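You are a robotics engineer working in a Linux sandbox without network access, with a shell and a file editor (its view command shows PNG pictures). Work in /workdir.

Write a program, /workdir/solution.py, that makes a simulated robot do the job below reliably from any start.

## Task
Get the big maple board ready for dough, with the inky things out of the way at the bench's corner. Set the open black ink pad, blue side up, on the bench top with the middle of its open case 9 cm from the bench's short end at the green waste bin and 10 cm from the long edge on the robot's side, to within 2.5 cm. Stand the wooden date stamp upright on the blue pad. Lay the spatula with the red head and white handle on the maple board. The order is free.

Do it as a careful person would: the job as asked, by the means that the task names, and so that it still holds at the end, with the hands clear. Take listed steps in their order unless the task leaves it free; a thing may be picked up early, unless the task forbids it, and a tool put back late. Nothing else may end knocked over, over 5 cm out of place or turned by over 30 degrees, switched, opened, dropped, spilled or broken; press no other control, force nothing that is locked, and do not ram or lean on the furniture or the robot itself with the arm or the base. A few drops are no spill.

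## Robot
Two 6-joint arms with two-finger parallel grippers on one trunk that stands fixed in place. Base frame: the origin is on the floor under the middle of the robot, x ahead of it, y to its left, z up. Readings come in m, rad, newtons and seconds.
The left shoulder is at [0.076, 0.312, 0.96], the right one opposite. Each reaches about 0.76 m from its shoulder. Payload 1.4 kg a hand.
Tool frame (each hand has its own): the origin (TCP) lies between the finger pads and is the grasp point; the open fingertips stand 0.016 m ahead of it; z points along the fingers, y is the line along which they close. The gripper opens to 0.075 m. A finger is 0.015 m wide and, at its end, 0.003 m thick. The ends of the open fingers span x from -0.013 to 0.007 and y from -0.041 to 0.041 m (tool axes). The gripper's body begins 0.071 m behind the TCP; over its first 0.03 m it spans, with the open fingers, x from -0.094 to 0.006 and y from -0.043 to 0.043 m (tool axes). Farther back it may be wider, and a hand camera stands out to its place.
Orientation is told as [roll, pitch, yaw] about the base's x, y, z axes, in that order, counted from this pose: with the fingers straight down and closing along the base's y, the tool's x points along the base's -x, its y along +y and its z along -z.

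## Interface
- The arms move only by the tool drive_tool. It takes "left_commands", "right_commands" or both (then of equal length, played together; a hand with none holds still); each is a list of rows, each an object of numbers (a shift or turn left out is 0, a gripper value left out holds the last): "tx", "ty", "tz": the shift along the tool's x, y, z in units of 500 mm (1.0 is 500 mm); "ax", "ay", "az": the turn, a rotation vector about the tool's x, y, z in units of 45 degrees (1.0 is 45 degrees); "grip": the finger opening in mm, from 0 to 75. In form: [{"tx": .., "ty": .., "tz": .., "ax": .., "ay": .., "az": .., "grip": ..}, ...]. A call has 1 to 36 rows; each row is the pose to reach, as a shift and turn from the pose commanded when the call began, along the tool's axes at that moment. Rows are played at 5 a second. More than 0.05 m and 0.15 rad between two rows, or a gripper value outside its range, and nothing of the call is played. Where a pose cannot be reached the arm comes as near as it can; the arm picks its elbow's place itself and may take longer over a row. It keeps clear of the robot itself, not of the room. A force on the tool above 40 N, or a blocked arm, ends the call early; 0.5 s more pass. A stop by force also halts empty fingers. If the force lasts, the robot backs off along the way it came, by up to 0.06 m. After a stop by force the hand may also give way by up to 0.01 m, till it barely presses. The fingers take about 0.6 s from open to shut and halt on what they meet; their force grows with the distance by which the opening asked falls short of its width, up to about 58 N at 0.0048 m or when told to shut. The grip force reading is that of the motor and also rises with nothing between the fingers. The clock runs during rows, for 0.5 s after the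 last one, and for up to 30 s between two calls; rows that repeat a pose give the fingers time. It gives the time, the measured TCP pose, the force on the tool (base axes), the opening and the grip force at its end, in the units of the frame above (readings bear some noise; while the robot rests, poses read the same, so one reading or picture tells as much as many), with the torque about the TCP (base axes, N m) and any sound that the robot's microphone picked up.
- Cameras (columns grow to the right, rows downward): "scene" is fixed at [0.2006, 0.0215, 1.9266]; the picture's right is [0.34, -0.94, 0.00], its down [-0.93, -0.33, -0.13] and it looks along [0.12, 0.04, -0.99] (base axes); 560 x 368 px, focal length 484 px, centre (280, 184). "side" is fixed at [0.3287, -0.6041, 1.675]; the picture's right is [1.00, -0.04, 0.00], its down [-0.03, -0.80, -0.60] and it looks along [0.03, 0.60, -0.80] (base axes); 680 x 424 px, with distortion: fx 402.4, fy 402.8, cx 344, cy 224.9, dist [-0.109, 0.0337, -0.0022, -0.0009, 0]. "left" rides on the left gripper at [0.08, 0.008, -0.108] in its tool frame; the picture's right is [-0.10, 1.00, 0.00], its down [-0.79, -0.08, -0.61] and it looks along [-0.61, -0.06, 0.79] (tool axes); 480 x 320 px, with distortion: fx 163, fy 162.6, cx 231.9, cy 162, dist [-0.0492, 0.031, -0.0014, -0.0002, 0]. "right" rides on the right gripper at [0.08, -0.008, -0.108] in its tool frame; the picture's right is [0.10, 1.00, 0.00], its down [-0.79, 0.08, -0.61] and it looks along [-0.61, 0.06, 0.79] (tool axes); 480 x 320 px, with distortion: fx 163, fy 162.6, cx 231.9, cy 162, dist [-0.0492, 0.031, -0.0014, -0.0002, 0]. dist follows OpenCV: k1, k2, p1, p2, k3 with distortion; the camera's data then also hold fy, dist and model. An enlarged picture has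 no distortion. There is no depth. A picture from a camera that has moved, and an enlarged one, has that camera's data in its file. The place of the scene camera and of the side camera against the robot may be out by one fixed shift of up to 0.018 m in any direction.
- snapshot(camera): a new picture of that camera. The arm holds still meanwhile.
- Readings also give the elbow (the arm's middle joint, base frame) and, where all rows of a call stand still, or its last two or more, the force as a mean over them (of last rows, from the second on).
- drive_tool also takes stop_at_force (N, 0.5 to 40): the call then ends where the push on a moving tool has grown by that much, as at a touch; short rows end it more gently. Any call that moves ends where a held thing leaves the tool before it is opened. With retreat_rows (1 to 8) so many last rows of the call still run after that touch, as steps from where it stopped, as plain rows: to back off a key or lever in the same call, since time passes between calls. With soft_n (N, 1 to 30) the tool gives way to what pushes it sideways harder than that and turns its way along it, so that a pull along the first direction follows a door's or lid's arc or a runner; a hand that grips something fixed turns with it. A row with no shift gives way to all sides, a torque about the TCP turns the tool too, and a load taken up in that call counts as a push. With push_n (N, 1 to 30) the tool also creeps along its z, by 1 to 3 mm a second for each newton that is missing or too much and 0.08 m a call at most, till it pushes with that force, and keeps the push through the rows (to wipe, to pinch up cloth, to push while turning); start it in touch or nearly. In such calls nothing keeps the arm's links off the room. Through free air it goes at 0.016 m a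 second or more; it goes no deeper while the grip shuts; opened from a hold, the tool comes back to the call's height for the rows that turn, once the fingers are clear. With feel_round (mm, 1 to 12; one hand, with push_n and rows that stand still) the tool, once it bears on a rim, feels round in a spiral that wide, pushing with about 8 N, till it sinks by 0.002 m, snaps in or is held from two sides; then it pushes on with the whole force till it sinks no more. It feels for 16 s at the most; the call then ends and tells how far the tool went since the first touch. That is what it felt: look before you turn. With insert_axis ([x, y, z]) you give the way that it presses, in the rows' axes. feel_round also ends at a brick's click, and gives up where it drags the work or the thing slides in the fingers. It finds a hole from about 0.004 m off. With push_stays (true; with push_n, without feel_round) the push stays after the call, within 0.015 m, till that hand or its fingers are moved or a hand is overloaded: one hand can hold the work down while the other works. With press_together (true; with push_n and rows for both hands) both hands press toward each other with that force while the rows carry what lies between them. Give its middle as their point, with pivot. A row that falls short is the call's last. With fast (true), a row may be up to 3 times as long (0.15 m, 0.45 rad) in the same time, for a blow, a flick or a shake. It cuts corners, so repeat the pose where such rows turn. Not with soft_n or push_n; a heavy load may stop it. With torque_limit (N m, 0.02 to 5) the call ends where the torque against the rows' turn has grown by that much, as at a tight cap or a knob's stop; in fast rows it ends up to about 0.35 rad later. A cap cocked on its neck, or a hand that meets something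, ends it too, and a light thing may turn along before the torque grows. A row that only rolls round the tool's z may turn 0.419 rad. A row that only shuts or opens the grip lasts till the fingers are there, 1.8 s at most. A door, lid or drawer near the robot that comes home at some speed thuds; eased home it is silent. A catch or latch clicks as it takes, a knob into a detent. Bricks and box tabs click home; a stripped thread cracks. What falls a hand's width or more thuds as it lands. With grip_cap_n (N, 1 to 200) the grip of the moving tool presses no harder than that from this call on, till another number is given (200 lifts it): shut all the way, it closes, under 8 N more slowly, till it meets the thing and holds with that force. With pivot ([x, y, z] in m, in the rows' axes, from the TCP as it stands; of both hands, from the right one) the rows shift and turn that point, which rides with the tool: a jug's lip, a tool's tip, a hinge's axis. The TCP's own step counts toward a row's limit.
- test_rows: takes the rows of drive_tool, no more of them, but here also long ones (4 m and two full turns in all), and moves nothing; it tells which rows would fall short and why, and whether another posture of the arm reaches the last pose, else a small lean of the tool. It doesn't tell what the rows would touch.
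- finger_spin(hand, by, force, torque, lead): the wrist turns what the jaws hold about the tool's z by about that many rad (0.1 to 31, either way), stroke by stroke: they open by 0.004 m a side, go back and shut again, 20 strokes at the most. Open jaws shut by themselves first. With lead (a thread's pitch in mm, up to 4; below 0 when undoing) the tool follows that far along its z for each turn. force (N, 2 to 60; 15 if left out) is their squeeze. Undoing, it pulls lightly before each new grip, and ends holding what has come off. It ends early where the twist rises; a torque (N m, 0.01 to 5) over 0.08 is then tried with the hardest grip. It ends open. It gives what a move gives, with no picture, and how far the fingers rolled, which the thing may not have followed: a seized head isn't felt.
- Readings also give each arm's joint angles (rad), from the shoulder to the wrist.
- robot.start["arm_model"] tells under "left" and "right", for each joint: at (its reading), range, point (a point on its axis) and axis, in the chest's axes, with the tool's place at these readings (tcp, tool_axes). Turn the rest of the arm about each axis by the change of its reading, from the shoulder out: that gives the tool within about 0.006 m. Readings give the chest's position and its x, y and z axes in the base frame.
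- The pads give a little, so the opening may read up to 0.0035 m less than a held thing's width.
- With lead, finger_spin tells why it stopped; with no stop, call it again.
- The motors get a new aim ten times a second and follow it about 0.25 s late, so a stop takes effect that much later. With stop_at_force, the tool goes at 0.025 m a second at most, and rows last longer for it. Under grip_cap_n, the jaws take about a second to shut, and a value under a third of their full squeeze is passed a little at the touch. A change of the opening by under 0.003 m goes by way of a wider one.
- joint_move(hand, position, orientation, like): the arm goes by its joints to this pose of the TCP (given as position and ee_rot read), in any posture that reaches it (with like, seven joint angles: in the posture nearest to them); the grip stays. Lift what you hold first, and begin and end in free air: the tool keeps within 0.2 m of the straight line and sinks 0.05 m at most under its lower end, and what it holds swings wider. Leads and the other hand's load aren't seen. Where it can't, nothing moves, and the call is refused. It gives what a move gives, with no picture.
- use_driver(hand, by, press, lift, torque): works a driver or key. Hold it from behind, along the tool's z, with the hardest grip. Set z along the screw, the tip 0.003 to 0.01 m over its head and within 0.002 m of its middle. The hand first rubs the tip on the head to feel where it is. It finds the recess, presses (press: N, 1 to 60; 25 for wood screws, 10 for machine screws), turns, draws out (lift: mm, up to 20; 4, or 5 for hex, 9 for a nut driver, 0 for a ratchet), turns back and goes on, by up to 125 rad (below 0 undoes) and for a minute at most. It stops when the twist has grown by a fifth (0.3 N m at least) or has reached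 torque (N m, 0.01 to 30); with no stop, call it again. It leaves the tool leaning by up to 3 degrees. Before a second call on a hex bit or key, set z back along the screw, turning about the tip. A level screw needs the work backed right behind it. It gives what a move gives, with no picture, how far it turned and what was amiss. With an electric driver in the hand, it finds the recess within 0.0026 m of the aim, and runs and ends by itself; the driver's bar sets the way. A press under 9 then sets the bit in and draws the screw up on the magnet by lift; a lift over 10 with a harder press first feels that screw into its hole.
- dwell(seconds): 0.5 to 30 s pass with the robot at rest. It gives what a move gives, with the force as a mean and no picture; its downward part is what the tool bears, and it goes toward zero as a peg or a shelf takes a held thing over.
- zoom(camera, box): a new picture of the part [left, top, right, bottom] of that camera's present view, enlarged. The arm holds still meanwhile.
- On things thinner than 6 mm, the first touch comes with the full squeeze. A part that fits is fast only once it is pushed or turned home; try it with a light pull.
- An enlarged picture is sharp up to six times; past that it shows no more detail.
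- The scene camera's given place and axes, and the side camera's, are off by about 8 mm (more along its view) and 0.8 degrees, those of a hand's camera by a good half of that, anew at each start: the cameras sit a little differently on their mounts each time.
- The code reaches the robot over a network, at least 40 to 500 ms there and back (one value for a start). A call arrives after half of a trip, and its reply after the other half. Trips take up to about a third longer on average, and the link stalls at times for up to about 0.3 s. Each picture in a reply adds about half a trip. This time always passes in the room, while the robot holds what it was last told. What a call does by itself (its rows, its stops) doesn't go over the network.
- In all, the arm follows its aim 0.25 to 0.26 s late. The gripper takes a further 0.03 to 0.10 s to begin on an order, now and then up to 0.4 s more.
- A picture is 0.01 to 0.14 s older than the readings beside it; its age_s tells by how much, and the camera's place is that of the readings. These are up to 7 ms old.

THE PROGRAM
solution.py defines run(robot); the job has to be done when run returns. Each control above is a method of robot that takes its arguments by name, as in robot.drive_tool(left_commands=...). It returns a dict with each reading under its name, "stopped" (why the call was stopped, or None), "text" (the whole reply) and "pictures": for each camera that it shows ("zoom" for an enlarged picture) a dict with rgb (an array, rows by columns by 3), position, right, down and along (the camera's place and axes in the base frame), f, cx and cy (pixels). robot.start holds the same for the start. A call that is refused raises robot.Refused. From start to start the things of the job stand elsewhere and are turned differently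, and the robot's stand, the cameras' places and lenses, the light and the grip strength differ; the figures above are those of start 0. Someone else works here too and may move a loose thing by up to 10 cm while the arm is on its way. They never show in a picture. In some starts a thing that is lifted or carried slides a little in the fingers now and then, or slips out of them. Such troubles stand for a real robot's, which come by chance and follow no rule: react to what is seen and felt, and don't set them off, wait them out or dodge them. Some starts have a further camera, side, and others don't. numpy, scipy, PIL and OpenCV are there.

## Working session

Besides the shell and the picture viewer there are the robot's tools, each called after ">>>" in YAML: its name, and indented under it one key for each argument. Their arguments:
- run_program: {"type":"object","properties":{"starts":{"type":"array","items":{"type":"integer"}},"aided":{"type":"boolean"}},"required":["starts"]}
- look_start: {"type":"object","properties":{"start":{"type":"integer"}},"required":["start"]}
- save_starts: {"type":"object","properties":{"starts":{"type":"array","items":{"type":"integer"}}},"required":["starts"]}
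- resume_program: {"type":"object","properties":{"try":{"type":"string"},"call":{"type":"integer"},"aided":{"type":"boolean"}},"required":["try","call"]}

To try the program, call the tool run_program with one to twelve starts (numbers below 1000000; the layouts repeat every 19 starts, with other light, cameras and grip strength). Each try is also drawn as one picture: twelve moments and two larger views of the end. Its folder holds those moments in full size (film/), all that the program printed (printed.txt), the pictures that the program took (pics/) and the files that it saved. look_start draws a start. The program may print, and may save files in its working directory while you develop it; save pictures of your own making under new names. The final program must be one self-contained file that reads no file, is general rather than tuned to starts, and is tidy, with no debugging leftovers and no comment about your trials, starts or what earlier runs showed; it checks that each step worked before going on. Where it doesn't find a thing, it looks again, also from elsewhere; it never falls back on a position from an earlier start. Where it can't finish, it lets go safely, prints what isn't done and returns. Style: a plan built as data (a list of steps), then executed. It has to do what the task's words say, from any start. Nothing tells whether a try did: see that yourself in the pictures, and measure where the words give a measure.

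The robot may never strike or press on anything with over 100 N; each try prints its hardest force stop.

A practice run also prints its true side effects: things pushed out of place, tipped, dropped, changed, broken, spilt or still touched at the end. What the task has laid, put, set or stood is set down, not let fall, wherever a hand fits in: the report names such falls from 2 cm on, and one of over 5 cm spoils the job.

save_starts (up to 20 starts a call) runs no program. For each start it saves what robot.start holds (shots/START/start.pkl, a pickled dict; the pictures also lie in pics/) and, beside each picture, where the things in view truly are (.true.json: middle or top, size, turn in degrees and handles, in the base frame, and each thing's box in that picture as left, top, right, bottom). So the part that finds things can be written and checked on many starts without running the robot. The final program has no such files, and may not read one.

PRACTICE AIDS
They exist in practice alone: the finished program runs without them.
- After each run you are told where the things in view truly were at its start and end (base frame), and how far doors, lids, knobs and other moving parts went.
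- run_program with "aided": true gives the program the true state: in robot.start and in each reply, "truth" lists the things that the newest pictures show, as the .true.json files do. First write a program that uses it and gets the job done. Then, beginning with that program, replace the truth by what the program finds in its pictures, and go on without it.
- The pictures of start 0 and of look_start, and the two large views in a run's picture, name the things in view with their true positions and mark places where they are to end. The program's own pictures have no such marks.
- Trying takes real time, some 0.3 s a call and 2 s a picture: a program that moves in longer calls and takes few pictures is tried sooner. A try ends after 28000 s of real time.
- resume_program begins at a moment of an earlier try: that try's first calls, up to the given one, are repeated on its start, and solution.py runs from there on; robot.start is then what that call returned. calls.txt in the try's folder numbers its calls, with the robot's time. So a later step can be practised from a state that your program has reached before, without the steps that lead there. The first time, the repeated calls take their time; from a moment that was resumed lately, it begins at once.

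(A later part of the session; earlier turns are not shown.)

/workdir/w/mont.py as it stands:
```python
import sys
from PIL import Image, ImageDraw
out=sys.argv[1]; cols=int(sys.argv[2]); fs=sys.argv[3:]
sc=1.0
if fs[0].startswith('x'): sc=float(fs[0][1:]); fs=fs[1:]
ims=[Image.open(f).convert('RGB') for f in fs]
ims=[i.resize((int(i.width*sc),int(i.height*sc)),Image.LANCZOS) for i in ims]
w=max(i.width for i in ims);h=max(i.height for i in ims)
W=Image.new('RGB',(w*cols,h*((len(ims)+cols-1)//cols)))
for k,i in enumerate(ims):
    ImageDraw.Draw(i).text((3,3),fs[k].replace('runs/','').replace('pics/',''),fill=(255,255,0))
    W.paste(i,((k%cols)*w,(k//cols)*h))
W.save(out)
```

```bash
cd /workdir && cat src/f_worker.py
```

```text
# ---------------------------------------------------------------- looking

SURE = 0.66


def fit_near(view, shape, expected, radius, doubt=LOOSE):
    guesses = [shifted(expected, depth * view.camera[:3, 2]) @ level((0, 0, 0), twist)
               for depth in np.array([-1, 0, 1]) * doubt[2] for twist in (-0.12, 0, 0.12)]
    return best_of(search(view, shape, guesses, radius, doubt))


class Observer:
    """The robot with what it knows: where maps the names of things and furniture to their poses."""

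    def __init__(self, robot):
        self.left, self.right = self.arms = [Arm(robot, name) for name in ("left", "right")]
        self.cameras = [Camera(robot, name) for name in ("scene", "side") if name in robot.start["pictures"]]
        self.where, self.corner_seen, self.gauge = {}, False, None
        self.tried = {thing.name: [] for thing in THINGS}

    def clear_hands(self, but=None):
        for arm in self.arms:
            if arm is not but and not arm.parked:
                arm.park()

    def bring(self, arm, target):
        """Takes a hand high over everything to a pose in free air."""
        self.clear_hands(but=arm)
        target = arm.within_reach(target)
        if arm.parked:
            arm.swing(arm.drawn_in(arm.bearing(target)), target)
        else:
            arm.rise()
            arm.swing(target)

    def support(self, place, hint=0.0):
        """The height of the board or of the bench, whichever lies at that place; hint > 0 speaks for the board."""
        on_board = "board" not in self.where or margin_on_board(self.where["board"], place) + hint > 0
        return BOARD_TOP if on_board else BENCH_HEIGHT

    def rest_height(self, thing, place):
        """The height of what bears a thing that is seen with its foot at about that place."""
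        pad = self.where.get(INK_PAD.name)
        if thing is DATE_STAMP and pad is not None:
            if (abs(apply(inverse(pad), place) - FELT_MIDDLE)[:2] < FELT_SIZE / 2).all():
                return apply(pad, FELT_MIDDLE)[2]
        return self.support(place, place[2] - (BOARD_TOP + BENCH_HEIGHT) / 2)

    def places_around(self, frame, xs=(-0.06, 0, 0.06), ys=(-0.06, 0, 0.06)):
        return np.array([np.r_[place[:2], self.support(place)] for place in place_of(frame) + box(xs, ys, [0])])

    def views(self):
        """Views of the bench as (camera, view, doubt): from the fixed cameras, then from the raised hands."""
        self.clear_hands()
        for camera in self.cameras:
            yield camera, camera.view(), RESTING
        for arm, bearing in itertools.product(self.arms[::-1], (-30 * DEG, -5 * DEG)):
            self.bring(arm, shifted(arm.drawn_in(arm.side * bearing), 0.02 * UP))
            yield None, arm.view(), LOOSE

    def find_furniture(self):
        for camera, view, doubt in self.views():
            pad = find_pad(view, self.support, doubt, None)
            board = find_board(view.without(PAD.placed(pad.pose), 0.004), place_of(pad.pose))
            if merit(pad) > SURE and board.score > 0.5:
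                near = shifted(board.pose, -BOARD_SIZE * [0.5, 0.5, 1] - [0.1, 0.1, 0])
                corner = find_corner(view, place_of(near), 0.25)
                self.corner_seen = corner.score > 0.6
                self.where.update(board=board.pose, corner=corner.pose if self.corner_seen else near)
                return
        raise Trouble("the board with the ink pad is not to be seen")

    def go_over(self, corner):
        """Brings the right hand's camera straight above the bench's corner and gives its view."""
        arm, self.right.opening = self.right, WIDE_OPEN
        above = arm.within_reach(pose(place_of(corner) + [0.062, 0.062, 0.07], attitude(45 * DEG, -3 * DEG)))
        if apart(arm.pose, above, 0.12, 1.2) > 1:
            self.bring(arm, at_height(above, SAFE_HEIGHT))
        arm.go(above, 0.02)
        return arm.view()

    def corner_below(self, covered=()):
        view = self.right.close_up(apply(self.right.pose, [0.02, 0, 0.07]), 0.085)
        return find_corner(view.without(covered, 0.006), view.eye, 0.13)

    def measure_corner(self):
        """Ties the hands' readings to the place where the fixed camera sees the corner."""
        corner = self.where["corner"]
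        for _ in range(5):
            self.go_over(corner)
            found = self.corner_below()
            corner = found.pose if found.score > 0.6 else shifted(corner, [0, -0.06, 0])
            if found.score > 0.6 and norm(difference(corner, self.right.camera.pose)[:2]) < 0.04:
                if not self.corner_seen or apart(corner, self.where["corner"], 0.06, np.inf) > 1:
                    self.where["corner"] = level(place_of(corner), yaw_of(self.where["board"]))
                    self.corner_seen = False
                for arm in self.arms:
                    arm.shift[:2] += difference(corner, self.where["corner"])[:2]
                return
        raise Trouble("the bench's corner is not to be seen")

    def gauge_pad(self):
        """Measures from close by where the bench's corner lies from the pad."""
        self.sight(self.right, INK_PAD, self.go_over(self.where["corner"]))
        found = self.corner_below(PAD.placed(self.where[INK_PAD.name]))
        if found.score > 0.7:
            self.gauge = inverse(self.where[INK_PAD.name]) @ found.pose

    def apply_gauge(self):
        """Carries that measure over to the view of the whole bench, unless the two disagree widely."""
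        shift = difference(self.where["corner"], self.where[INK_PAD.name] @ self.gauge)[:3] * [1, 1, 0]
        if norm(shift) < (0.022 if self.corner_seen else 0.05):
            self.where["corner"], self.corner_seen = shifted(self.where["corner"], shift), True
            for arm in self.arms:
                arm.shift += shift

    def get_ready(self):
        for arm in self.arms:
            for bearing in (125, 110, 95):
                arm.park(bearing * DEG)
                if arm.find_fingers():
                    break
        self.find_furniture()
        for arm in self.arms:
            arm.bench_axes = self.where["board"][:3, :3]
            arm.view()
        self.measure_corner()

    def spot(self, thing, camera, view, doubt):
        """Looks for a thing anywhere in a view, and takes a closer look where the camera allows it."""
        places = self.places_around(self.where["board"], np.linspace(-0.18, 0.09, 4), np.linspace(-0.41, 0.21, 7))
        found = thing.finder(view, self.support, doubt, places)
        if camera and found.score > 0 and (not thing.flat or merit(found) < SURE):
            place = place_of(found.pose)
            guess = shifted(found.pose, view.on_plane(view.project(place), self.rest_height(thing, place)) - place)
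            near = camera.close_up(apply(guess, thing.shape.middle), norm(thing.shape.high - thing.shape.middle) + 0.035)
            found = fit_near(near, thing.shape, guess, 0.01, doubt)
        return found

    def missing(self, thing):
        states = [thing] if thing.flat else [DATE_STAMP, FALLEN_STAMP]
        return not any(seen(self.where, state) for state in states)

    def survey(self):
        """Finds the things anew, looking from further places as long as one of them is missing."""
        for thing in THINGS:
            self.where.pop(thing.name, None)
        for camera, view, doubt in self.views():
            for thing in filter(self.missing, THINGS):
                found = self.spot(thing, camera, view, doubt)
                if merit(found) > SURE:
                    self.where[thing.name] = found.pose
            if self.gauge is not None and seen(self.where, INK_PAD):
                self.apply_gauge()
            self.gauge = None
            if not any(map(self.missing, THINGS)):
                break

    def slope(self, thing, frame):
        """The turn that a flat thing at that pose would have from leaning on the board's nearest edge."""
        board = self.where["board"]
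        local = apply(inverse(board), place_of(frame))
        axis = np.argmax((abs(local) - BOARD_SIZE / 2)[:2])
        outward = board[:3, axis] * np.sign(local[axis])
        beyond = (apply(frame, thing.shape.corners) - place_of(board)) @ outward - BOARD_SIZE[axis] / 2
        across = beyond.min() < 0.015 and beyond.max() > 0.05 and np.ptp(beyond) > 0.09
        return np.cross(UP, outward) * np.arcsin(BOARD_SIZE[2] / beyond.max()) if across else np.zeros(3)

    def sight(self, arm, thing, view, trust=0.0):
        """Measures a resting thing in a hand's view. Since it lies at a known height, it also tells the hand's true
        height; within trust of its known place, it is the hand that is taken to be off, not the thing."""
        expected = self.where[thing.name]
        found = fit_near(view, thing.shape, levelled(expected), 0.04)
        if merit(found) < 0.85:
            other = thing.finder(view, self.support, LOOSE, self.places_around(expected))
            turned = thing.flat and apart(other.pose, expected, np.inf, 60 * DEG) > 1
            if merit(other) > max(merit(found) + 0.02, SURE + 0.06) and not turned:
                found = fit_near(view, thing.shape, other.pose, 0.01)
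        frame, slope = levelled(found.pose, thing.shape.middle), self.slope(thing, found.pose)
        floor = self.rest_height(thing, place_of(frame))
        if slope.any():
            leaning = fit_near(view, thing.shape, moved(frame, np.r_[0, 0, 0, slope]), 0.02, doubts(0.02, 0.015, 5, 10))
            if merit(leaning) > merit(found) + 0.01 and tilt_of(leaning.pose) > 6 * DEG:
                found, frame, floor = leaning, leaning.pose, BENCH_HEIGHT
        sunk = floor - apply(frame, thing.shape.foot)[:, 2].min()
        if merit(found) < SURE or abs(arm.shift[2] + sunk) > 0.024:
            raise Trouble(f"the {arm.name} hand does not see the {thing.name}")
        if thing is DATE_STAMP and apart(frame, expected, np.inf, 90 * DEG) > 1:
            frame = frame @ level((0, 0, 0), np.pi)
        error = difference(frame, expected)[:2]
        error = np.r_[error * (norm(error) < trust), sunk]
        arm.shift += error
        self.where[thing.name] = shifted(frame, error)

    def mind_stamp(self, view):
        """Notes where the stamp now stands, so that other loads are carried around it."""
        places = self.places_around(self.where[DATE_STAMP.name])
        found = find_stamp(view, self.support, doubts(0.02, 0.004, 2, 10), places)
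        if merit(found) > SURE + 0.06:
            self.where[DATE_STAMP.name] = found.pose


# ---------------------------------------------------------------- handling

def lookout(arm, grasp):
    """A pose high over everything, leaning little if it can, from which the fingers point at a grasp."""
    frames = []
    for lean in np.array([42, 50, 58, 30, 18]) * DEG:
        excess = max(np.arccos(np.clip(-grasp[2, 2], -1, 1)) - lean, 0)
        frame = moved(grasp, np.r_[0, 0, 0, excess * unit(np.cross(grasp[:3, 2], -UP))]) @ pose((0.02, 0, 0))
        frames.append(shifted(frame, frame[:3, 2] * (SAFE_HEIGHT - frame[2, 3]) / frame[2, 2]))
    return arm.first_reachable(frames + [arm.within_reach(frame) for frame in frames])


class Worker(Observer):
    """Moves things. goals_of turns what is known into a list of (cost, pose) at which a thing may end."""

    def choose(self, thing, goals_of, leanings):
        """A grip that reaches a goal, or else a free spot on the board nearer to it; and the goals that it serves."""
        planner, goals = Planner(self.where, thing), goals_of(self.where)
        choice = planner.best_choice(self.arms, thing.grips, goals, leanings)
        if not choice and goals:
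            goals_of = functools.partial(spots_on_board, thing=thing, wish=place_of(goals[0][1]))
            choice = planner.best_choice(self.arms, thing.grips + thing.spare_grips, goals_of(self.where), leanings)
        if not choice:
            raise Trouble(f"no hand can get at the {thing.name}")
        return choice, goals_of

    def approach(self, thing, goals_of):
        """Brings the open fingers to the thing in stages, looking after each, and follows it if it has moved.
        It keeps to the grip it has chosen unless another is clearly better, and shuns those that came to nothing."""
        failed, chosen, aims = self.tried[thing.name], [], 0
        for _ in range(14):
            choice, served = self.choose(thing, goals_of, failed + chosen)
            self.tried[thing.name] = failed + [choice._replace(cost=-1.0)]
            arm, grasp = choice.arm, self.where[thing.name] @ choice.grip
            poised = shifted(grasp, 0.016 * thing.flat * UP)
            near = arm.within_reach(shifted(grasp, 0.015 * UP - 0.03 * grasp[:3, 2]))
            above = lookout(arm, grasp)
            miss, arm.opening = apart(arm.pose, poised, 0.003, 0.09), thing.opening
            if miss < 0.6 + 0.4 * aims + 0.6 * thing.flat:
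                return choice, served
            if miss < 4 or apart(arm.pose, near, 0.016, 0.22) < 1:
                arm.go(poised, 0.008, within=0.002)
                aims += 1
            elif apart(arm.pose, above, 0.05, 0.5) < 1 or apart(arm.pose, near, 0.025, 0.4) < 1:
                arm.go(near, within=0.006)
            else:
                self.bring(arm, above)
            view = arm.view()
            if thing is INK_PAD and seen(self.where, DATE_STAMP):
                self.mind_stamp(view)
            # On its way to the corner the pad is placed by the hand's measure of that corner.
            far_pad = thing is INK_PAD and apart(self.where[thing.name], choice.goal, 0.08, np.inf) > 1
            first_look = not chosen or chosen[0].arm is not arm
            self.sight(arm, thing, view, 0.022 * (first_look and not far_pad))
            chosen = [choice._replace(cost=1.5)]
        raise Trouble(f"the hand did not get to the {thing.name}")

    def check_hold(self, arm):
        """Measures how the load now sits in the fingers; gives a view of what lies beyond it."""
        if arm.gap < arm.load.width[0] / 3:
            raise Trouble(f"the {arm.load.name} is no longer in the hand")
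        view, shape, pivot = arm.view(), arm.load.shape, FINGERTIP * arm.load.flat
        before = arm.pose @ inverse(arm.grip)
        guesses = [arm.pose @ pose(pivot, turn("y", swing * DEG)) @ pose(-pivot) @ inverse(arm.grip)
                   for swing in range(-30, 31, 6)]
        found = max(search(view, shape, guesses, 0.015, HELD) + [refine(view, shape, before, HELD)],
                    key=lambda one: merit(one) - 0.03 * apart(one.pose, before, 0.01, 0.1))
        if found.score > SURE:
            arm.grip = inverse(found.pose) @ arm.pose
        return view.without(shape.placed(arm.pose @ inverse(arm.grip)), 0.0015)

    def pick_up(self, arm, thing, grip):
        start = self.where[thing.name]
        if thing.flat:
            arm.touch_down(start @ grip, 0.007)
        arm.set_fingers(0)
        if not thing.width[0] < arm.gap < thing.width[1]:
            arm.set_fingers(thing.opening)
            raise Trouble(f"the fingers missed the {thing.name}")
        arm.load, arm.grip, self.tried[thing.name] = thing, inverse(start) @ arm.pose, []
        arm.go(shifted(arm.pose, LIFT * UP), 0.008, within=0.006)

    def carry(self, arm, goals_of):
        self.check_hold(arm)
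        planner, now = Planner(self.where, arm.load), arm.pose @ inverse(arm.grip)
        goal = planner.best_goal(arm, arm.grip, goals_of(self.where)).goal
        if goal is None:
            raise Trouble(f"there is no room for the {arm.load.name}")
        arm.follow(planner.best_way(arm, arm.grip, levelled(now), goal), 0.014)
        return goal

    def follow_pad(self, arm, view, goal):
        """A goal on the pad, moved along to where the hand now sees the pad."""
        before = self.where[INK_PAD.name]
        self.sight(arm, INK_PAD, view)
        if apart(self.where[INK_PAD.name], before, 0.05, np.inf) > 1:
            raise Trouble("the ink pad has been moved")
        return self.where[INK_PAD.name] @ inverse(before) @ goal

    def set_down(self, arm, goal, on_pad=False):
        """Lowers the load in stages, aiming anew before each, till it rests level at the goal; then lets go."""
        for _ in range(3):
            for height in (min(CARRY_HEIGHT - goal[2, 3], 0.03), 0.018):
                view = self.check_hold(arm)
                goal = self.follow_pad(arm, view, goal) if on_pad else goal
                arm.go(shifted(goal @ arm.grip, height * UP), 0.008, within=0.004)
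            if not arm.touch_down(goal @ arm.grip, 0.025):
                raise Trouble(f"the {arm.name} hand felt nothing beneath the {arm.load.name}")
            self.check_hold(arm)
            rest = arm.pose @ inverse(arm.grip)
            if apart(at_height(rest, goal[2, 3]), goal, 0.011, 9 * DEG) < 1:
                break
            arm.go(shifted(arm.pose, LIFT * UP), 0.008)
        else:
            raise Trouble(f"the {arm.load.name} does not come to rest as it should")
        self.where[arm.load.name] = goal
        self.release(arm)

    def release(self, arm):
        opening, arm.load = min(arm.gap + (0.012 if arm.load.flat else 0.04), WIDE_OPEN), None
        arm.set_fingers(opening)
        raised = shifted(arm.pose, 0.025 * UP)
        arm.follow([raised, shifted(raised, -0.03 * raised[:3, 2])], 0.008)

    def transfer(self, thing, goals_of):
        """Moves a thing to the best of its goals or, where no grip reaches one, a stage toward them."""
        choice, goals_of = self.approach(thing, goals_of)
        self.pick_up(choice.arm, thing, choice.grip)
        self.set_down(choice.arm, self.carry(choice.arm, goals_of), goals_of is stamp_goals)
        if goals_of is pad_goals:
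            self.gauge_pad()

    def put_back(self):
        """Takes whatever a hand still holds to a free spot on the board."""
        for arm in self.arms:
            if arm.load:
                spots = functools.partial(spots_on_board, thing=arm.load, wish=place_of(arm.pose))
                self.set_down(arm, self.carry(arm, spots))

    def let_go(self):
        """Sets down whatever a hand still holds, right where it is."""
        for arm in self.arms:
            if arm.load:
                if arm.gap > arm.load.width[0] / 3:
                    arm.touch_down(arm.pose, 0.08)
                self.release(arm)
```

```bash
cd /workdir && cat src/g_plan.py; cat w/build.sh; cat w/dev.py; cat w/x3.py
```

```text
# ---------------------------------------------------------------- the job

def pad_goals(where):
    place, square = apply(where["corner"], PAD_GOAL), yaw_of(where["corner"])
    return [(abs(skew) / 15, level(place, square + (half_turn + skew) * DEG))
            for half_turn in (0, 180) for skew in range(-20, 21, 10)]


def aside_goals(where):
    return spots_on_board(where, DATE_STAMP, apply(where["board"], [-0.03, -0.12, 0]))


def upright_goals(where):
    spots = spots_on_board(where, FALLEN_STAMP, place_of(where[FALLEN_STAMP.name]))
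    return [(cost, spot @ inverse(TOPPLE)) for cost, spot in spots]


def stamp_goals(where):
    return [(abs(skew) / 15, where[INK_PAD.name] @ level(FELT_MIDDLE, (along + skew) * DEG))
            for along in (-90, 90) for skew in range(-18, 19, 6)]


def spatula_goals(where):
    return spots_on_board(where, RED_SPATULA, apply(where["board"], [-0.02, 0.03, 0]))


def pad_is_set(where):
    """Within half the allowance at first; once the stamp stands on it, within the allowance less the doubt."""
    if not seen(where, INK_PAD):
        return False
    miss = place_of(where[INK_PAD.name]) - apply(where["corner"], PAD_GOAL)
    return norm(miss) < (0.021 if stamp_is_stood(where) else 0.0125)


def stamp_is_stood(where):
    if not seen(where, INK_PAD, DATE_STAMP):
        return False
    sole = apply(inverse(where[INK_PAD.name]) @ where[DATE_STAMP.name], STAMP.parts[0]) - FELT_MIDDLE
    return (abs(sole[:, :2]) < FELT_SIZE / 2 + 0.005).all()


def stamp_is_up(where):
    return not seen(where, FALLEN_STAMP)


def pad_is_free(where):
    return not stamp_is_stood(where) or pad_is_set(where)


def spatula_is_laid(where):
    if not seen(where, RED_SPATULA):
        return False
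    return margin_on_board(where["board"], apply(where[RED_SPATULA.name], SPATULA.corners)) > 0.005


# After each look at the bench, the first step that does not yet hold is taken. The first two only mend mishaps.
Step = namedtuple("Step", "words thing goals holds")
PLAN = [
    Step("stand the fallen date stamp up again", FALLEN_STAMP, upright_goals, stamp_is_up),
    Step("take the date stamp off the ink pad while that is out of place", DATE_STAMP, aside_goals, pad_is_free),
    Step("set the ink pad at the bench's corner", INK_PAD, pad_goals, pad_is_set),
    Step("stand the date stamp on the blue pad", DATE_STAMP, stamp_goals, stamp_is_stood),
    Step("lay the spatula on the maple board", RED_SPATULA, spatula_goals, spatula_is_laid),
]
ATTEMPTS = 6


def still_open(where):
    return [step for step in PLAN if not step.holds(where)]


def run(robot):
    worker, attempts = Worker(robot), {step.words: 0 for step in PLAN}

    def attempt(action, *arguments):
        try:
            action(*arguments)
            return True
        except (Trouble, robot.Refused) as trouble:
            print(f"Trouble: {trouble}")
            return False

    ready = any(attempt(worker.get_ready) for _ in range(2))
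    while ready and any(attempt(worker.survey) for _ in range(2)):
        steps = [step for step in still_open(worker.where)
                 if attempts[step.words] < ATTEMPTS and seen(worker.where, step.thing)]
        if not steps:
            break
        attempts[steps[0].words] += 1
        if not attempt(worker.transfer, steps[0].thing, steps[0].goals):
            any(attempt(way_out) for way_out in (worker.put_back, worker.let_go, worker.let_go))
    attempt(worker.clear_hands)
    undone = [step.words for step in still_open(worker.where)]
    print("Not done: " + "; ".join(undone) if undone else "All done.")
#!/bin/bash
cd /workdir
if [ "$1" = final ]; then cat src/*.py > solution.py; else cat src/*.py w/dev.py $1 > solution.py; fi
python3 -c "import ast;ast.parse(open('solution.py').read())" && wc -l solution.py


# ---- dev wrapper
import pickle, traceback
np.set_printoptions(precision=3, suppress=True, linewidth=170)
_TR = {}; _LOG = open('log.txt', 'w'); _N = [0]; _IMS = []; _REC = []
def _log(*a): print(f'[{_N[0]}]', *a, file=_LOG, flush=True)
def _tp(name):
    name = {'spatula': 'red spatula', 'corner': 'maple bench'}.get(name, name)
    if name not in _TR: return np.eye(4)
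    t = _TR[name]; c = np.array(t['centre']); y = t.get('yaw', 0) * DEG
    if name == 'maple bench': return level([c[0] - .381, c[1] - 1.37, .88], 0)
    return level([c[0], c[1], t['foot_top_z'][0] if 'foot_top_z' in t else c[2]], {'ink pad': y - np.pi / 2, 'date stamp': y, 'red spatula': y + np.pi}[name])
def _tt(name):
    t = _TR.get({'spatula': 'red spatula', 'fallen stamp': 'date stamp'}.get(name, name), {})
    return f"TRUE {t.get('centre')} yaw {t.get('yaw')} tilt {t.get('tilt')} z {t.get('foot_top_z')}"
def _f(v): return '(' + ' '.join('%.0f' % x for x in v[:3] * 1000) + ' | ' + ' '.join('%.1f' % x for x in v[3:] / DEG) + ')'
def _p(F): return '%s h%.0f l%.0f r%.0f' % (F[:3, 3], np.arctan2(-F[0, 1], F[1, 1]) / DEG, np.arccos(-F[2, 2] * .99999) / DEG, np.arcsin(F[2, 1]) / DEG)
def _draw(view, items, label):
    im = (view.rgb * (1 - .4 * view.blind[..., None])).astype(np.uint8).copy()
    for shape, T in items:
        for q in view.project(shape.outline(T, view)[0]):
            if abs(q).max() < 3000: cv2.circle(im, (int(round(q[0])), int(round(q[1]))), 0, (0, 255, 0), -1)
    cv2.putText(im, f'{_N[0]} {label}', (100, 40), 0, .5, (255, 0, 255), 1)
    cv2.imwrite(f'o{_N[0]:03d}_{label.replace(" ", "")}.jpg', im[..., ::-1], [cv2.IMWRITE_JPEG_QUALITY, 92])
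class _Robot:
    def __init__(s, r): s.r = r; s.start = r.start; s.Refused = r.Refused; s.take(r.start)
    def take(s, d):
        for t in d.get('truth') or []:
            if 'centre' in t: _TR[t['name']] = t
    def __getattr__(s, n):
        def f(**k):
            d = getattr(s.r, n)(**k); _N[0] += 1; s.take(d); s.last = d
            if d.get('stopped'): _log('STOPPED', d['stopped'])
            if 'sound' in d.get('text', '').lower(): _log('SOUND', [l for l in d['text'].split('\n') if 'sound' in l.lower()])
            return d
        return f
def _wrap(cls, name, after=None, before=None):
    old = getattr(cls, name)
    def new(self, *a, **k):
        if before: before(self, *a, **k)
        try: r = old(self, *a, **k)
        except Trouble as e:
            if not getattr(e, 'told', 0): _log('TROUBLE in', name, e); e.told = 1
            if name == 'sight': _draw(a[2], [(a[1].shape, self.where[a[1].name])], 'FAIL' + a[1].name)
            raise
        if after: after(self, r, *a, **k)
        return r
    setattr(cls, name, new)
_best = [NOTHING]
_search = search
def search(*a, **k):
    r = _search(*a, **k)
    if r and merit(r[0]) > merit(_best[0]): _best[0] = r[0]
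    return r
def _reset(*a, **k): _best[0] = NOTHING
def _sc(): return '%.2f/%.2f' % _best[0][1:]
def _a_play(s, r, P):
    d = s.robot.last
    _log('   play', s.name[0], len(P), _p(s.reading), 'lag', _f(difference(s.command, s.reading)), 'F', d[s.name + '_contact_force'], 'gap', s.gap, d[s.name + '_gripper_force'])
def _keep(kind, arm, thing, view, expected): _REC.append(dict(n=_N[0], kind=kind, thing=thing.name, view=(view.rgb, view.camera, view.focal, view.centre, view.blind.astype(np.float16)), expected=expected, tool=arm and arm.pose, truth=dict(_TR)))
def _b_sight(s, arm, thing, view, *a, **k): _reset(); _keep('sight', arm, thing, view, s.where[thing.name])
def _a_sight(s, r, arm, thing, view, *a, **k):
    _log('sight', thing.name, _sc(), 'err', _f(difference(_tp(thing.name), s.where[thing.name])), 'corr', _f(np.r_[difference(arm.reading, arm.pose)[:3], arm.offsets[3:]]), _tt(thing.name))
    _draw(view, [(thing.shape, view.camera @ inverse(arm.pose @ arm.mount) @ s.where[thing.name])], thing.name)
_G = [None]
def _b_hold(s, arm): _reset(); _G[0] = arm.grip
def _a_hold(s, r, arm):
    now, thing = arm.pose @ inverse(arm.grip), arm.load
    _log('hold', thing.name, _sc(), 'change', _f(difference(arm.pose @ inverse(_G[0]), now)), 'tilt %.1f' % (tilt_of(now) / DEG), 'err', _f(difference(_tp(thing.name), now)), _tt(thing.name))
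    _draw(r, [(thing.shape, now)], 'hold'); _keep('hold', arm, thing, _V[0], arm.pose @ inverse(_G[0]))
_V = [None]
def _a_view(s, r, *a): _V[0] = r
_wrap(Arm, 'view', _a_view)
def _a_spot(s, r, thing, camera, *a):
    _log('spot', thing.name, camera and camera.name, '%.2f/%.2f' % r[1:], 'err', _f(difference(_tp(thing.name), r.pose)), _tt(thing.name))
_wrap(Arm, 'play', _a_play)
_wrap(Arm, 'find_fingers', lambda s, r: _log('fingers', s.name, r, _sc(), s.mount[:3, 3] * 1000), _reset)
_wrap(Arm, 'touch_down', lambda s, r, t, *a, **k: _log('touched', r, _f(difference(t, s.pose))))
_wrap(Worker, 'sight', _a_sight, _b_sight)
_wrap(Worker, 'check_hold', _a_hold, _b_hold)
_wrap(Worker, 'spot', _a_spot)
_wrap(Worker, 'choose', lambda s, r, thing, g, *a: _log('choose', thing.name, r[0].arm.name, '%.1f' % r[0].cost, _p(s.where[thing.name] @ r[0].grip), '>', _p(r[0].goal @ r[0].grip), '' if r[1] is g else 'RELAY'))
def _true_pad(): return ((place_of(_tp('ink pad')) - place_of(_tp('corner')) - PAD_GOAL) * 1000).round()
_wrap(Worker, 'gauge_pad', lambda s, r: _log('GAUGE', None if s.gauge is None else ((place_of(inverse(s.gauge)) - PAD_GOAL) * 1000).round(), 'true', _true_pad()))
_wrap(Worker, 'apply_gauge', None, lambda s: _log('GAUGE scene', s.corner_seen, ((place_of(s.where['ink pad']) - apply(s.where['corner'], PAD_GOAL)) * 1000).round(), 'true', _true_pad()))
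_wrap(Worker, 'put_back')
_wrap(Worker, 'transfer', lambda s, r, t, g: _log('DID', t.name)); _wrap(Worker, 'let_go'); _wrap(Worker, 'get_ready'); _wrap(Worker, 'survey')
_fc = find_corner
def find_corner(view, *a):
    r = _fc(view, *a); _log('corner %.2f' % r.score, 'err', _f(difference(_tp('corner'), r.pose)), 'eye', view.eye - place_of(r.pose))
    _draw(view, [(Shape([box((0, .2), (0, .2), (-.001, 0))], [[]], .004, .003), r.pose)], 'corner'); return r
_run = run
def run(robot):
    R = _Robot(robot)
    try: _run(R)
    except Exception: _log('CRASH', traceback.format_exc()); print(traceback.format_exc())
    pad = place_of(_tp('ink pad')) - place_of(_tp('corner')) - PAD_GOAL; st = inverse(_tp('ink pad')) @ _tp('date stamp')
    _log('END t', R.last.get('t'), 'pad', (pad * 1000).round(), 'yaw %.0f' % (yaw_of(_tp('ink pad')) / DEG), 'stamp', ((st[:3, 3] - FELT_MIDDLE) * 1000).round(), 'yaw %.0f' % (wrap(yaw_of(st) - np.pi / 2, np.pi) / DEG), 'tilt', _TR.get('date stamp', {}).get('tilt'),
         'spatula', ((place_of(_tp('spatula')) - place_of(_tp('corner')) - [.216, .449, .03]) * 1000).round())
    pickle.dump(_REC, open('rec.pkl', 'wb'))


# ---- test: topples the stamp once, blinds the fixed cameras for the spatula, forces put_back
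_done = set(); _carry = Worker.carry; _M = {}
def _drop_carry(self, arm, goals_of):
    if arm.load is not DATE_STAMP or 'topple' in _done: return _carry(self, arm, goals_of)
    _done.add('topple'); rng = np.random.default_rng(int(abs(arm.reading[0, 3]) * 1e6))
    self.check_hold(arm); planner = Planner(self.where, arm.load)
    spots = spots_on_board(self.where, DATE_STAMP, apply(self.where['board'], [-.03, -.13, 0])); sign = rng.choice([-1, 1])
    goal = planner.best_goal(arm, arm.grip, [(c + 3 * (s != sign), F @ pose(axes=turn('x', s * 42 * DEG))) for c, F in spots for s in (-1, 1)]).goal
    arm.follow(planner.best_way(arm, arm.grip, levelled(arm.pose @ inverse(arm.grip)), goal), 0.014)
    arm.set_fingers(0.07); _log('DROPPED', arm.load.name); self.release(arm)
    raise Trouble('test drop')
Worker.carry = _drop_carry
_spot = Worker.spot
def _blind(self, thing, camera, view, doubt):
    if thing is RED_SPATULA and camera and camera.name == 'scene' and seen(self.where, DATE_STAMP) and stamp_is_stood(self.where): return NOTHING
    return _spot(self, thing, camera, view, doubt)
Worker.spot = _blind
_sd = Worker.set_down
def _set_down(self, arm, goal, on_pad=False):
    if on_pad and 'back' not in _done:
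        _done.add('back'); raise Trouble('test put back')
    return _sd(self, arm, goal, on_pad)
Worker.set_down = _set_down
```

```bash
cd /workdir && cat src/c_finders.py; ls runs/020_start120 | grep corner; ls runs/020_start133 | grep corner; grep -n "corner\|GAUGE" runs/020_start133/log.txt | cut -c1-200 | head -8; python3 w/mont.py w/a.png 3 runs/020_start120/o007_corner.jpg runs/020_start120/o016_corner.jpg runs/020_start120/o073_corner.jpg $(ls runs/020_start133/o*corner.jpg | head -3)
```

```text
# ---------------------------------------------------------------- finding things in one view

def blobs(view, mask, height, least_area):
    """Middles of the largest patches of a mask, taken to lie at that height within the arms' range."""
    count, labels, stats, _ = cv2.connectedComponentsWithStats((mask & (view.blind < 0.3)).astype(np.uint8))
    middles = []
    for label in 1 + np.argsort(-stats[1:count, cv2.CC_STAT_AREA])[:8]:
        points = view.on_plane(np.argwhere(labels == label)[:, ::-1], height)
        area = cv2.contourArea(cv2.convexHull(points[:, :2].astype(np.float32)))
        if area > least_area and norm(points.mean(0)[:2]) < 1.0:
            middles.append(points.mean(0))
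    return middles[:3]


def is_blue(view):
    return view.yellow < -0.2


def is_red(view):
    return (view.red > 0.3) & (view.red - view.yellow > 0.35)


def find_by_colour(view, shape, mask, spot, size, support, doubt, step):
    """Finds a flat thing by its coloured spot; support tells the height of the surface at a place."""
    found, patch = [], spot + box(*np.outer(size, np.linspace(-0.4, 0.4, 5)), [0])
    for rough in blobs(view, mask, BOARD_TOP, 0.0005):
        guesses = []
        for yaw in np.arange(0, 360, step) * DEG:
            offset = turn("z", yaw) @ spot
            place = view.on_plane(view.project(rough), support(rough - offset) + spot[2])
            guesses.append(level(place - offset, yaw))
        found += [one for one in search(view, shape, guesses, 0.03, doubt)
                  if sample(mask.astype(np.float32), view.project(apply(one.pose, patch))).mean() > 0.2]
    return best_of(found)


def find_pad(view, support, doubt, places):
    return find_by_colour(view, PAD, is_blue(view), FELT_MIDDLE, FELT_SIZE, support, doubt, 10)


def find_spatula(view, support, doubt, places):
    return find_by_colour(view, SPATULA, is_red(view), HEAD_MIDDLE, HEAD_SIZE, support, doubt, 3)


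def find_stamp(view, support, doubt, places, shape=STAMP, turns=180):
    """The stamp has the colour of the wood it stands on, so its outline is tried around each of the places."""
    found = []
    for place in places[view.shows(places)]:
        guesses = [level(place, yaw) for yaw in np.arange(0, turns, 15) * DEG]
        found += search(view, shape, [guess @ pose(shape.middle * [-1, -1, 0]) for guess in guesses], 0.07, doubt, 2)
    return best_of(found)


def find_lying_stamp(view, support, doubt, places):
    return find_stamp(view, support, doubt, places, LYING_STAMP, 360)


def squareness(view, axes, ways):
    """The small turn of the camera that makes the straight edges of bench, board and room run along the axes.
    The columns of ways are three likely turns; it gives how much of each is needed, and the covariance of that."""
    lines = cv2.createLineSegmentDetector().detect(cv2.cvtColor(view.rgb, cv2.COLOR_RGB2GRAY))[0]
    if lines is None:
        return np.zeros(3), np.eye(3)
    ends = lines.reshape(-1, 2, 2)
    ends = ends[(norm(ends[:, 1] - ends[:, 0]) > 18) & (sample(view.blind, ends.mean(1), 1) < 0.3)]
    lengths, rays = norm(ends[:, 1] - ends[:, 0])[:, None], unit(view.rays(ends))
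    planes = unit(np.cross(rays[:, 0], rays[:, 1]))
    scatter = (0.5 + 15 / lengths * np.sqrt(1 - (rays.mean(1) @ axes) ** 2)) * DEG
    grid = box(*[np.linspace(-3.5, 3.5, 29)] * 3)
    grid = grid[norm(grid) < 3.6]
    misses = (planes @ axes + np.tensordot(grid @ ways.T, np.cross(planes[:, None], axes.T), (1, 2))) / scatter
    odds = ((lengths / 20) ** 2 * DEG / scatter * np.exp(-misses ** 2 / 2)).sum(2)
    evidence = (np.log1p(odds).sum(1) - norm(grid) ** 2) / 2
    weights = np.exp(evidence - evidence.max())
    return np.average(grid, 0, weights), np.cov(grid.T, aweights=weights, bias=True)


def ground_plan(view, frame, half, cell):
    """A square of the frame's plane as seen from above: its points, their tones and where they are seen."""
    steps = np.arange(-half, half, cell)
    points = apply(frame, np.stack(np.meshgrid(steps, steps, [0.0], indexing="ij"), -1)[:, :, 0])
    return points, sample(view.tones, view.project(points)), view.shows(points)


def window_mean(image, rows, columns):
    """For each cell, the image's mean over a window given by its offsets (from, to) from that cell."""
    pad = int(np.abs([rows, columns]).max()) + 1
    sums = cv2.integral(np.pad(image.astype(np.float64), pad))
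    height, width = image.shape

    def corner(row, column):
        return sums[pad + row:pad + row + height, pad + column:pad + column + width]

    total = corner(rows[1], columns[1]) - corner(rows[0], columns[1]) - corner(rows[1], columns[0])
    return (total + corner(rows[0], columns[0])) / (np.ptp(rows) * np.ptp(columns))


def woodiness(tones, wood, floor):
    """From 0 on the floor and the robot to 1 on the warmer wood; wood and floor mark areas mostly of each."""
    redness = tones[..., 1] / 2.5
    limits = [np.median(redness[area]) + offset for area, offset in ((wood, -0.06), (floor, 0.045)) if area.any()]
    return np.clip((redness - min(limits, default=0.04)) / 0.03 + 0.5, 0, 1)


def straightness(tones, seen, axis, faint):
    """Near 1 on edges that lie across that axis of a ground plan, and a low guess where nothing is seen."""
    across, along = (np.square(np.gradient(tones, axis=k)).sum(2) for k in (axis, 1 - axis))
    edge = cv2.dilate((across - along) / (across + along + faint ** 2), np.ones((3, 1)[::1 - 2 * axis]))
    return np.where(cv2.erode(seen.astype(np.uint8), np.ones((5, 5))), edge, 0.2)


def find_board(view, near):
    """The board is the rectangle of its size with four edges, plain wood within and the bench around it."""
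    cell, found = 0.002, []
    deep, wide = np.round(BOARD_SIZE[:2] / 2 / cell).astype(int)
    for yaw in np.arange(-8, 8.1) * DEG:
        points, tones, seen = ground_plan(view, level([near[0], near[1], BOARD_TOP], yaw), 0.62, cell)
        likely = seen & (norm(points[..., :2] - near[:2]) < 0.16)
        if not likely.any():
            return NOTHING
        off_bench = seen * (1 - woodiness(tones, likely, seen & (points[..., 0] < near[0] - 0.25)))
        strange = seen * np.clip(norm((tones - np.median(tones[likely], 0)) / [0.5, 0.2, 0.25]) - 1, 0, 1)
        score = 0.0
        for axis, order, along, reach in ((0, 1, (-wide, wide), deep), (1, -1, (-deep, deep), wide)):
            edge = straightness(tones, seen, axis, 0.03)
            for sign in (-1, 1):
                line, within, beyond = ((sorted(sign * (reach + np.array(band))), along)[::order]
                                        for band in ((0, 1), (-14, -3), (4, 9)))
                clear = (1 - window_mean(off_bench, *beyond) ** 2) * (1 - window_mean(strange, *within)) ** 2
                score = score + np.sqrt(np.clip(window_mean(edge, *line) * clear, 0, 1)) / 4
        score *= 1 - window_mean(strange, (-deep, deep), (-wide, wide))
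        best = np.unravel_index(np.argmax(score), score.shape)
        found.append(Found(level(points[best], yaw), float(score[best]), 1.0))
    return best_of(found)


def find_corner(view, near, length):
    """The bench's near right corner: wood lies ahead and to the left of it, and ends at two straight edges."""
    cell, found = 0.002, []
    along = (0, int(length / cell))
    for yaw in np.arange(-8, 8.1) * DEG:
        points, tones, seen = ground_plan(view, level([near[0], near[1], BENCH_HEIGHT], yaw), 0.2 + length, cell)
        ahead = points[..., :2] - near[:2]
        wood = woodiness(tones, seen & (norm(ahead - 0.12) < 0.1), seen & (norm(ahead - [-0.12, 0.1]) < 0.12))
        score = 1.0
        for axis, order in ((0, 1), (1, -1)):
            line, *bands = ((band, along)[::order] for band in ((0, 1), (0, 40), (-15, -2)))
            within, beyond = (window_mean((wood - 0.5) * seen, *band) / (window_mean(seen, *band) + 0.05)
                              for band in bands)
            edge = window_mean(straightness(tones, seen, axis, 0.08), *line)
            score = score * np.sqrt(np.clip(within - beyond, 0, 1) * np.clip(edge, 0, 1))
        best = np.unravel_index(np.argmax(blur(score, 1)), score.shape)
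        # Seen from beyond an edge, the wood ends at the lower rim of the bench top.
        inward = np.maximum(points[best] - view.eye, 0) * BENCH_THICKNESS / (view.eye[2] - BENCH_HEIGHT)
        found.append(Found(level(points[best] + inward, yaw), float(np.sqrt(score[best])), 1.0))
    return best_of(found)
o007_corner.jpg
o016_corner.jpg
o073_corner.jpg
o124_corner.jpg
o173_corner.jpg
o226_corner.jpg
o274_corner.jpg
o335_corner.jpg
o007_corner.jpg
o016_corner.jpg
o069_corner.jpg
o123_corner.jpg
o176_corner.jpg
o229_corner.jpg
o280_corner.jpg
o331_corner.jpg
7:[7] corner 0.81 err (26 -11 0 | 0.0 0.0 0.0) eye [-0.043  0.513  1.041]
10:[16] corner 0.68 err (65 6 0 | 0.0 0.0 -2.0) eye [-0.028 -0.011  0.185]
62:[69] corner 0.52 err (58 -13 0 | 0.0 0.0 0.0) eye [-0.02   0.004  0.189]
63:[69] GAUGE None true [65.  5.  0.]
117:[123] corner 0.56 err (56 -12 0 | 0.0 0.0 -1.0) eye [-0.017  0.002  0.184]
118:[123] GAUGE None true [62.  5.  0.]
171:[176] corner 0.59 err (54 -12 0 | 0.0 0.0 -1.0) eye [-0.017  0.002  0.189]
172:[176] GAUGE None true [64.  5.  0.]
```

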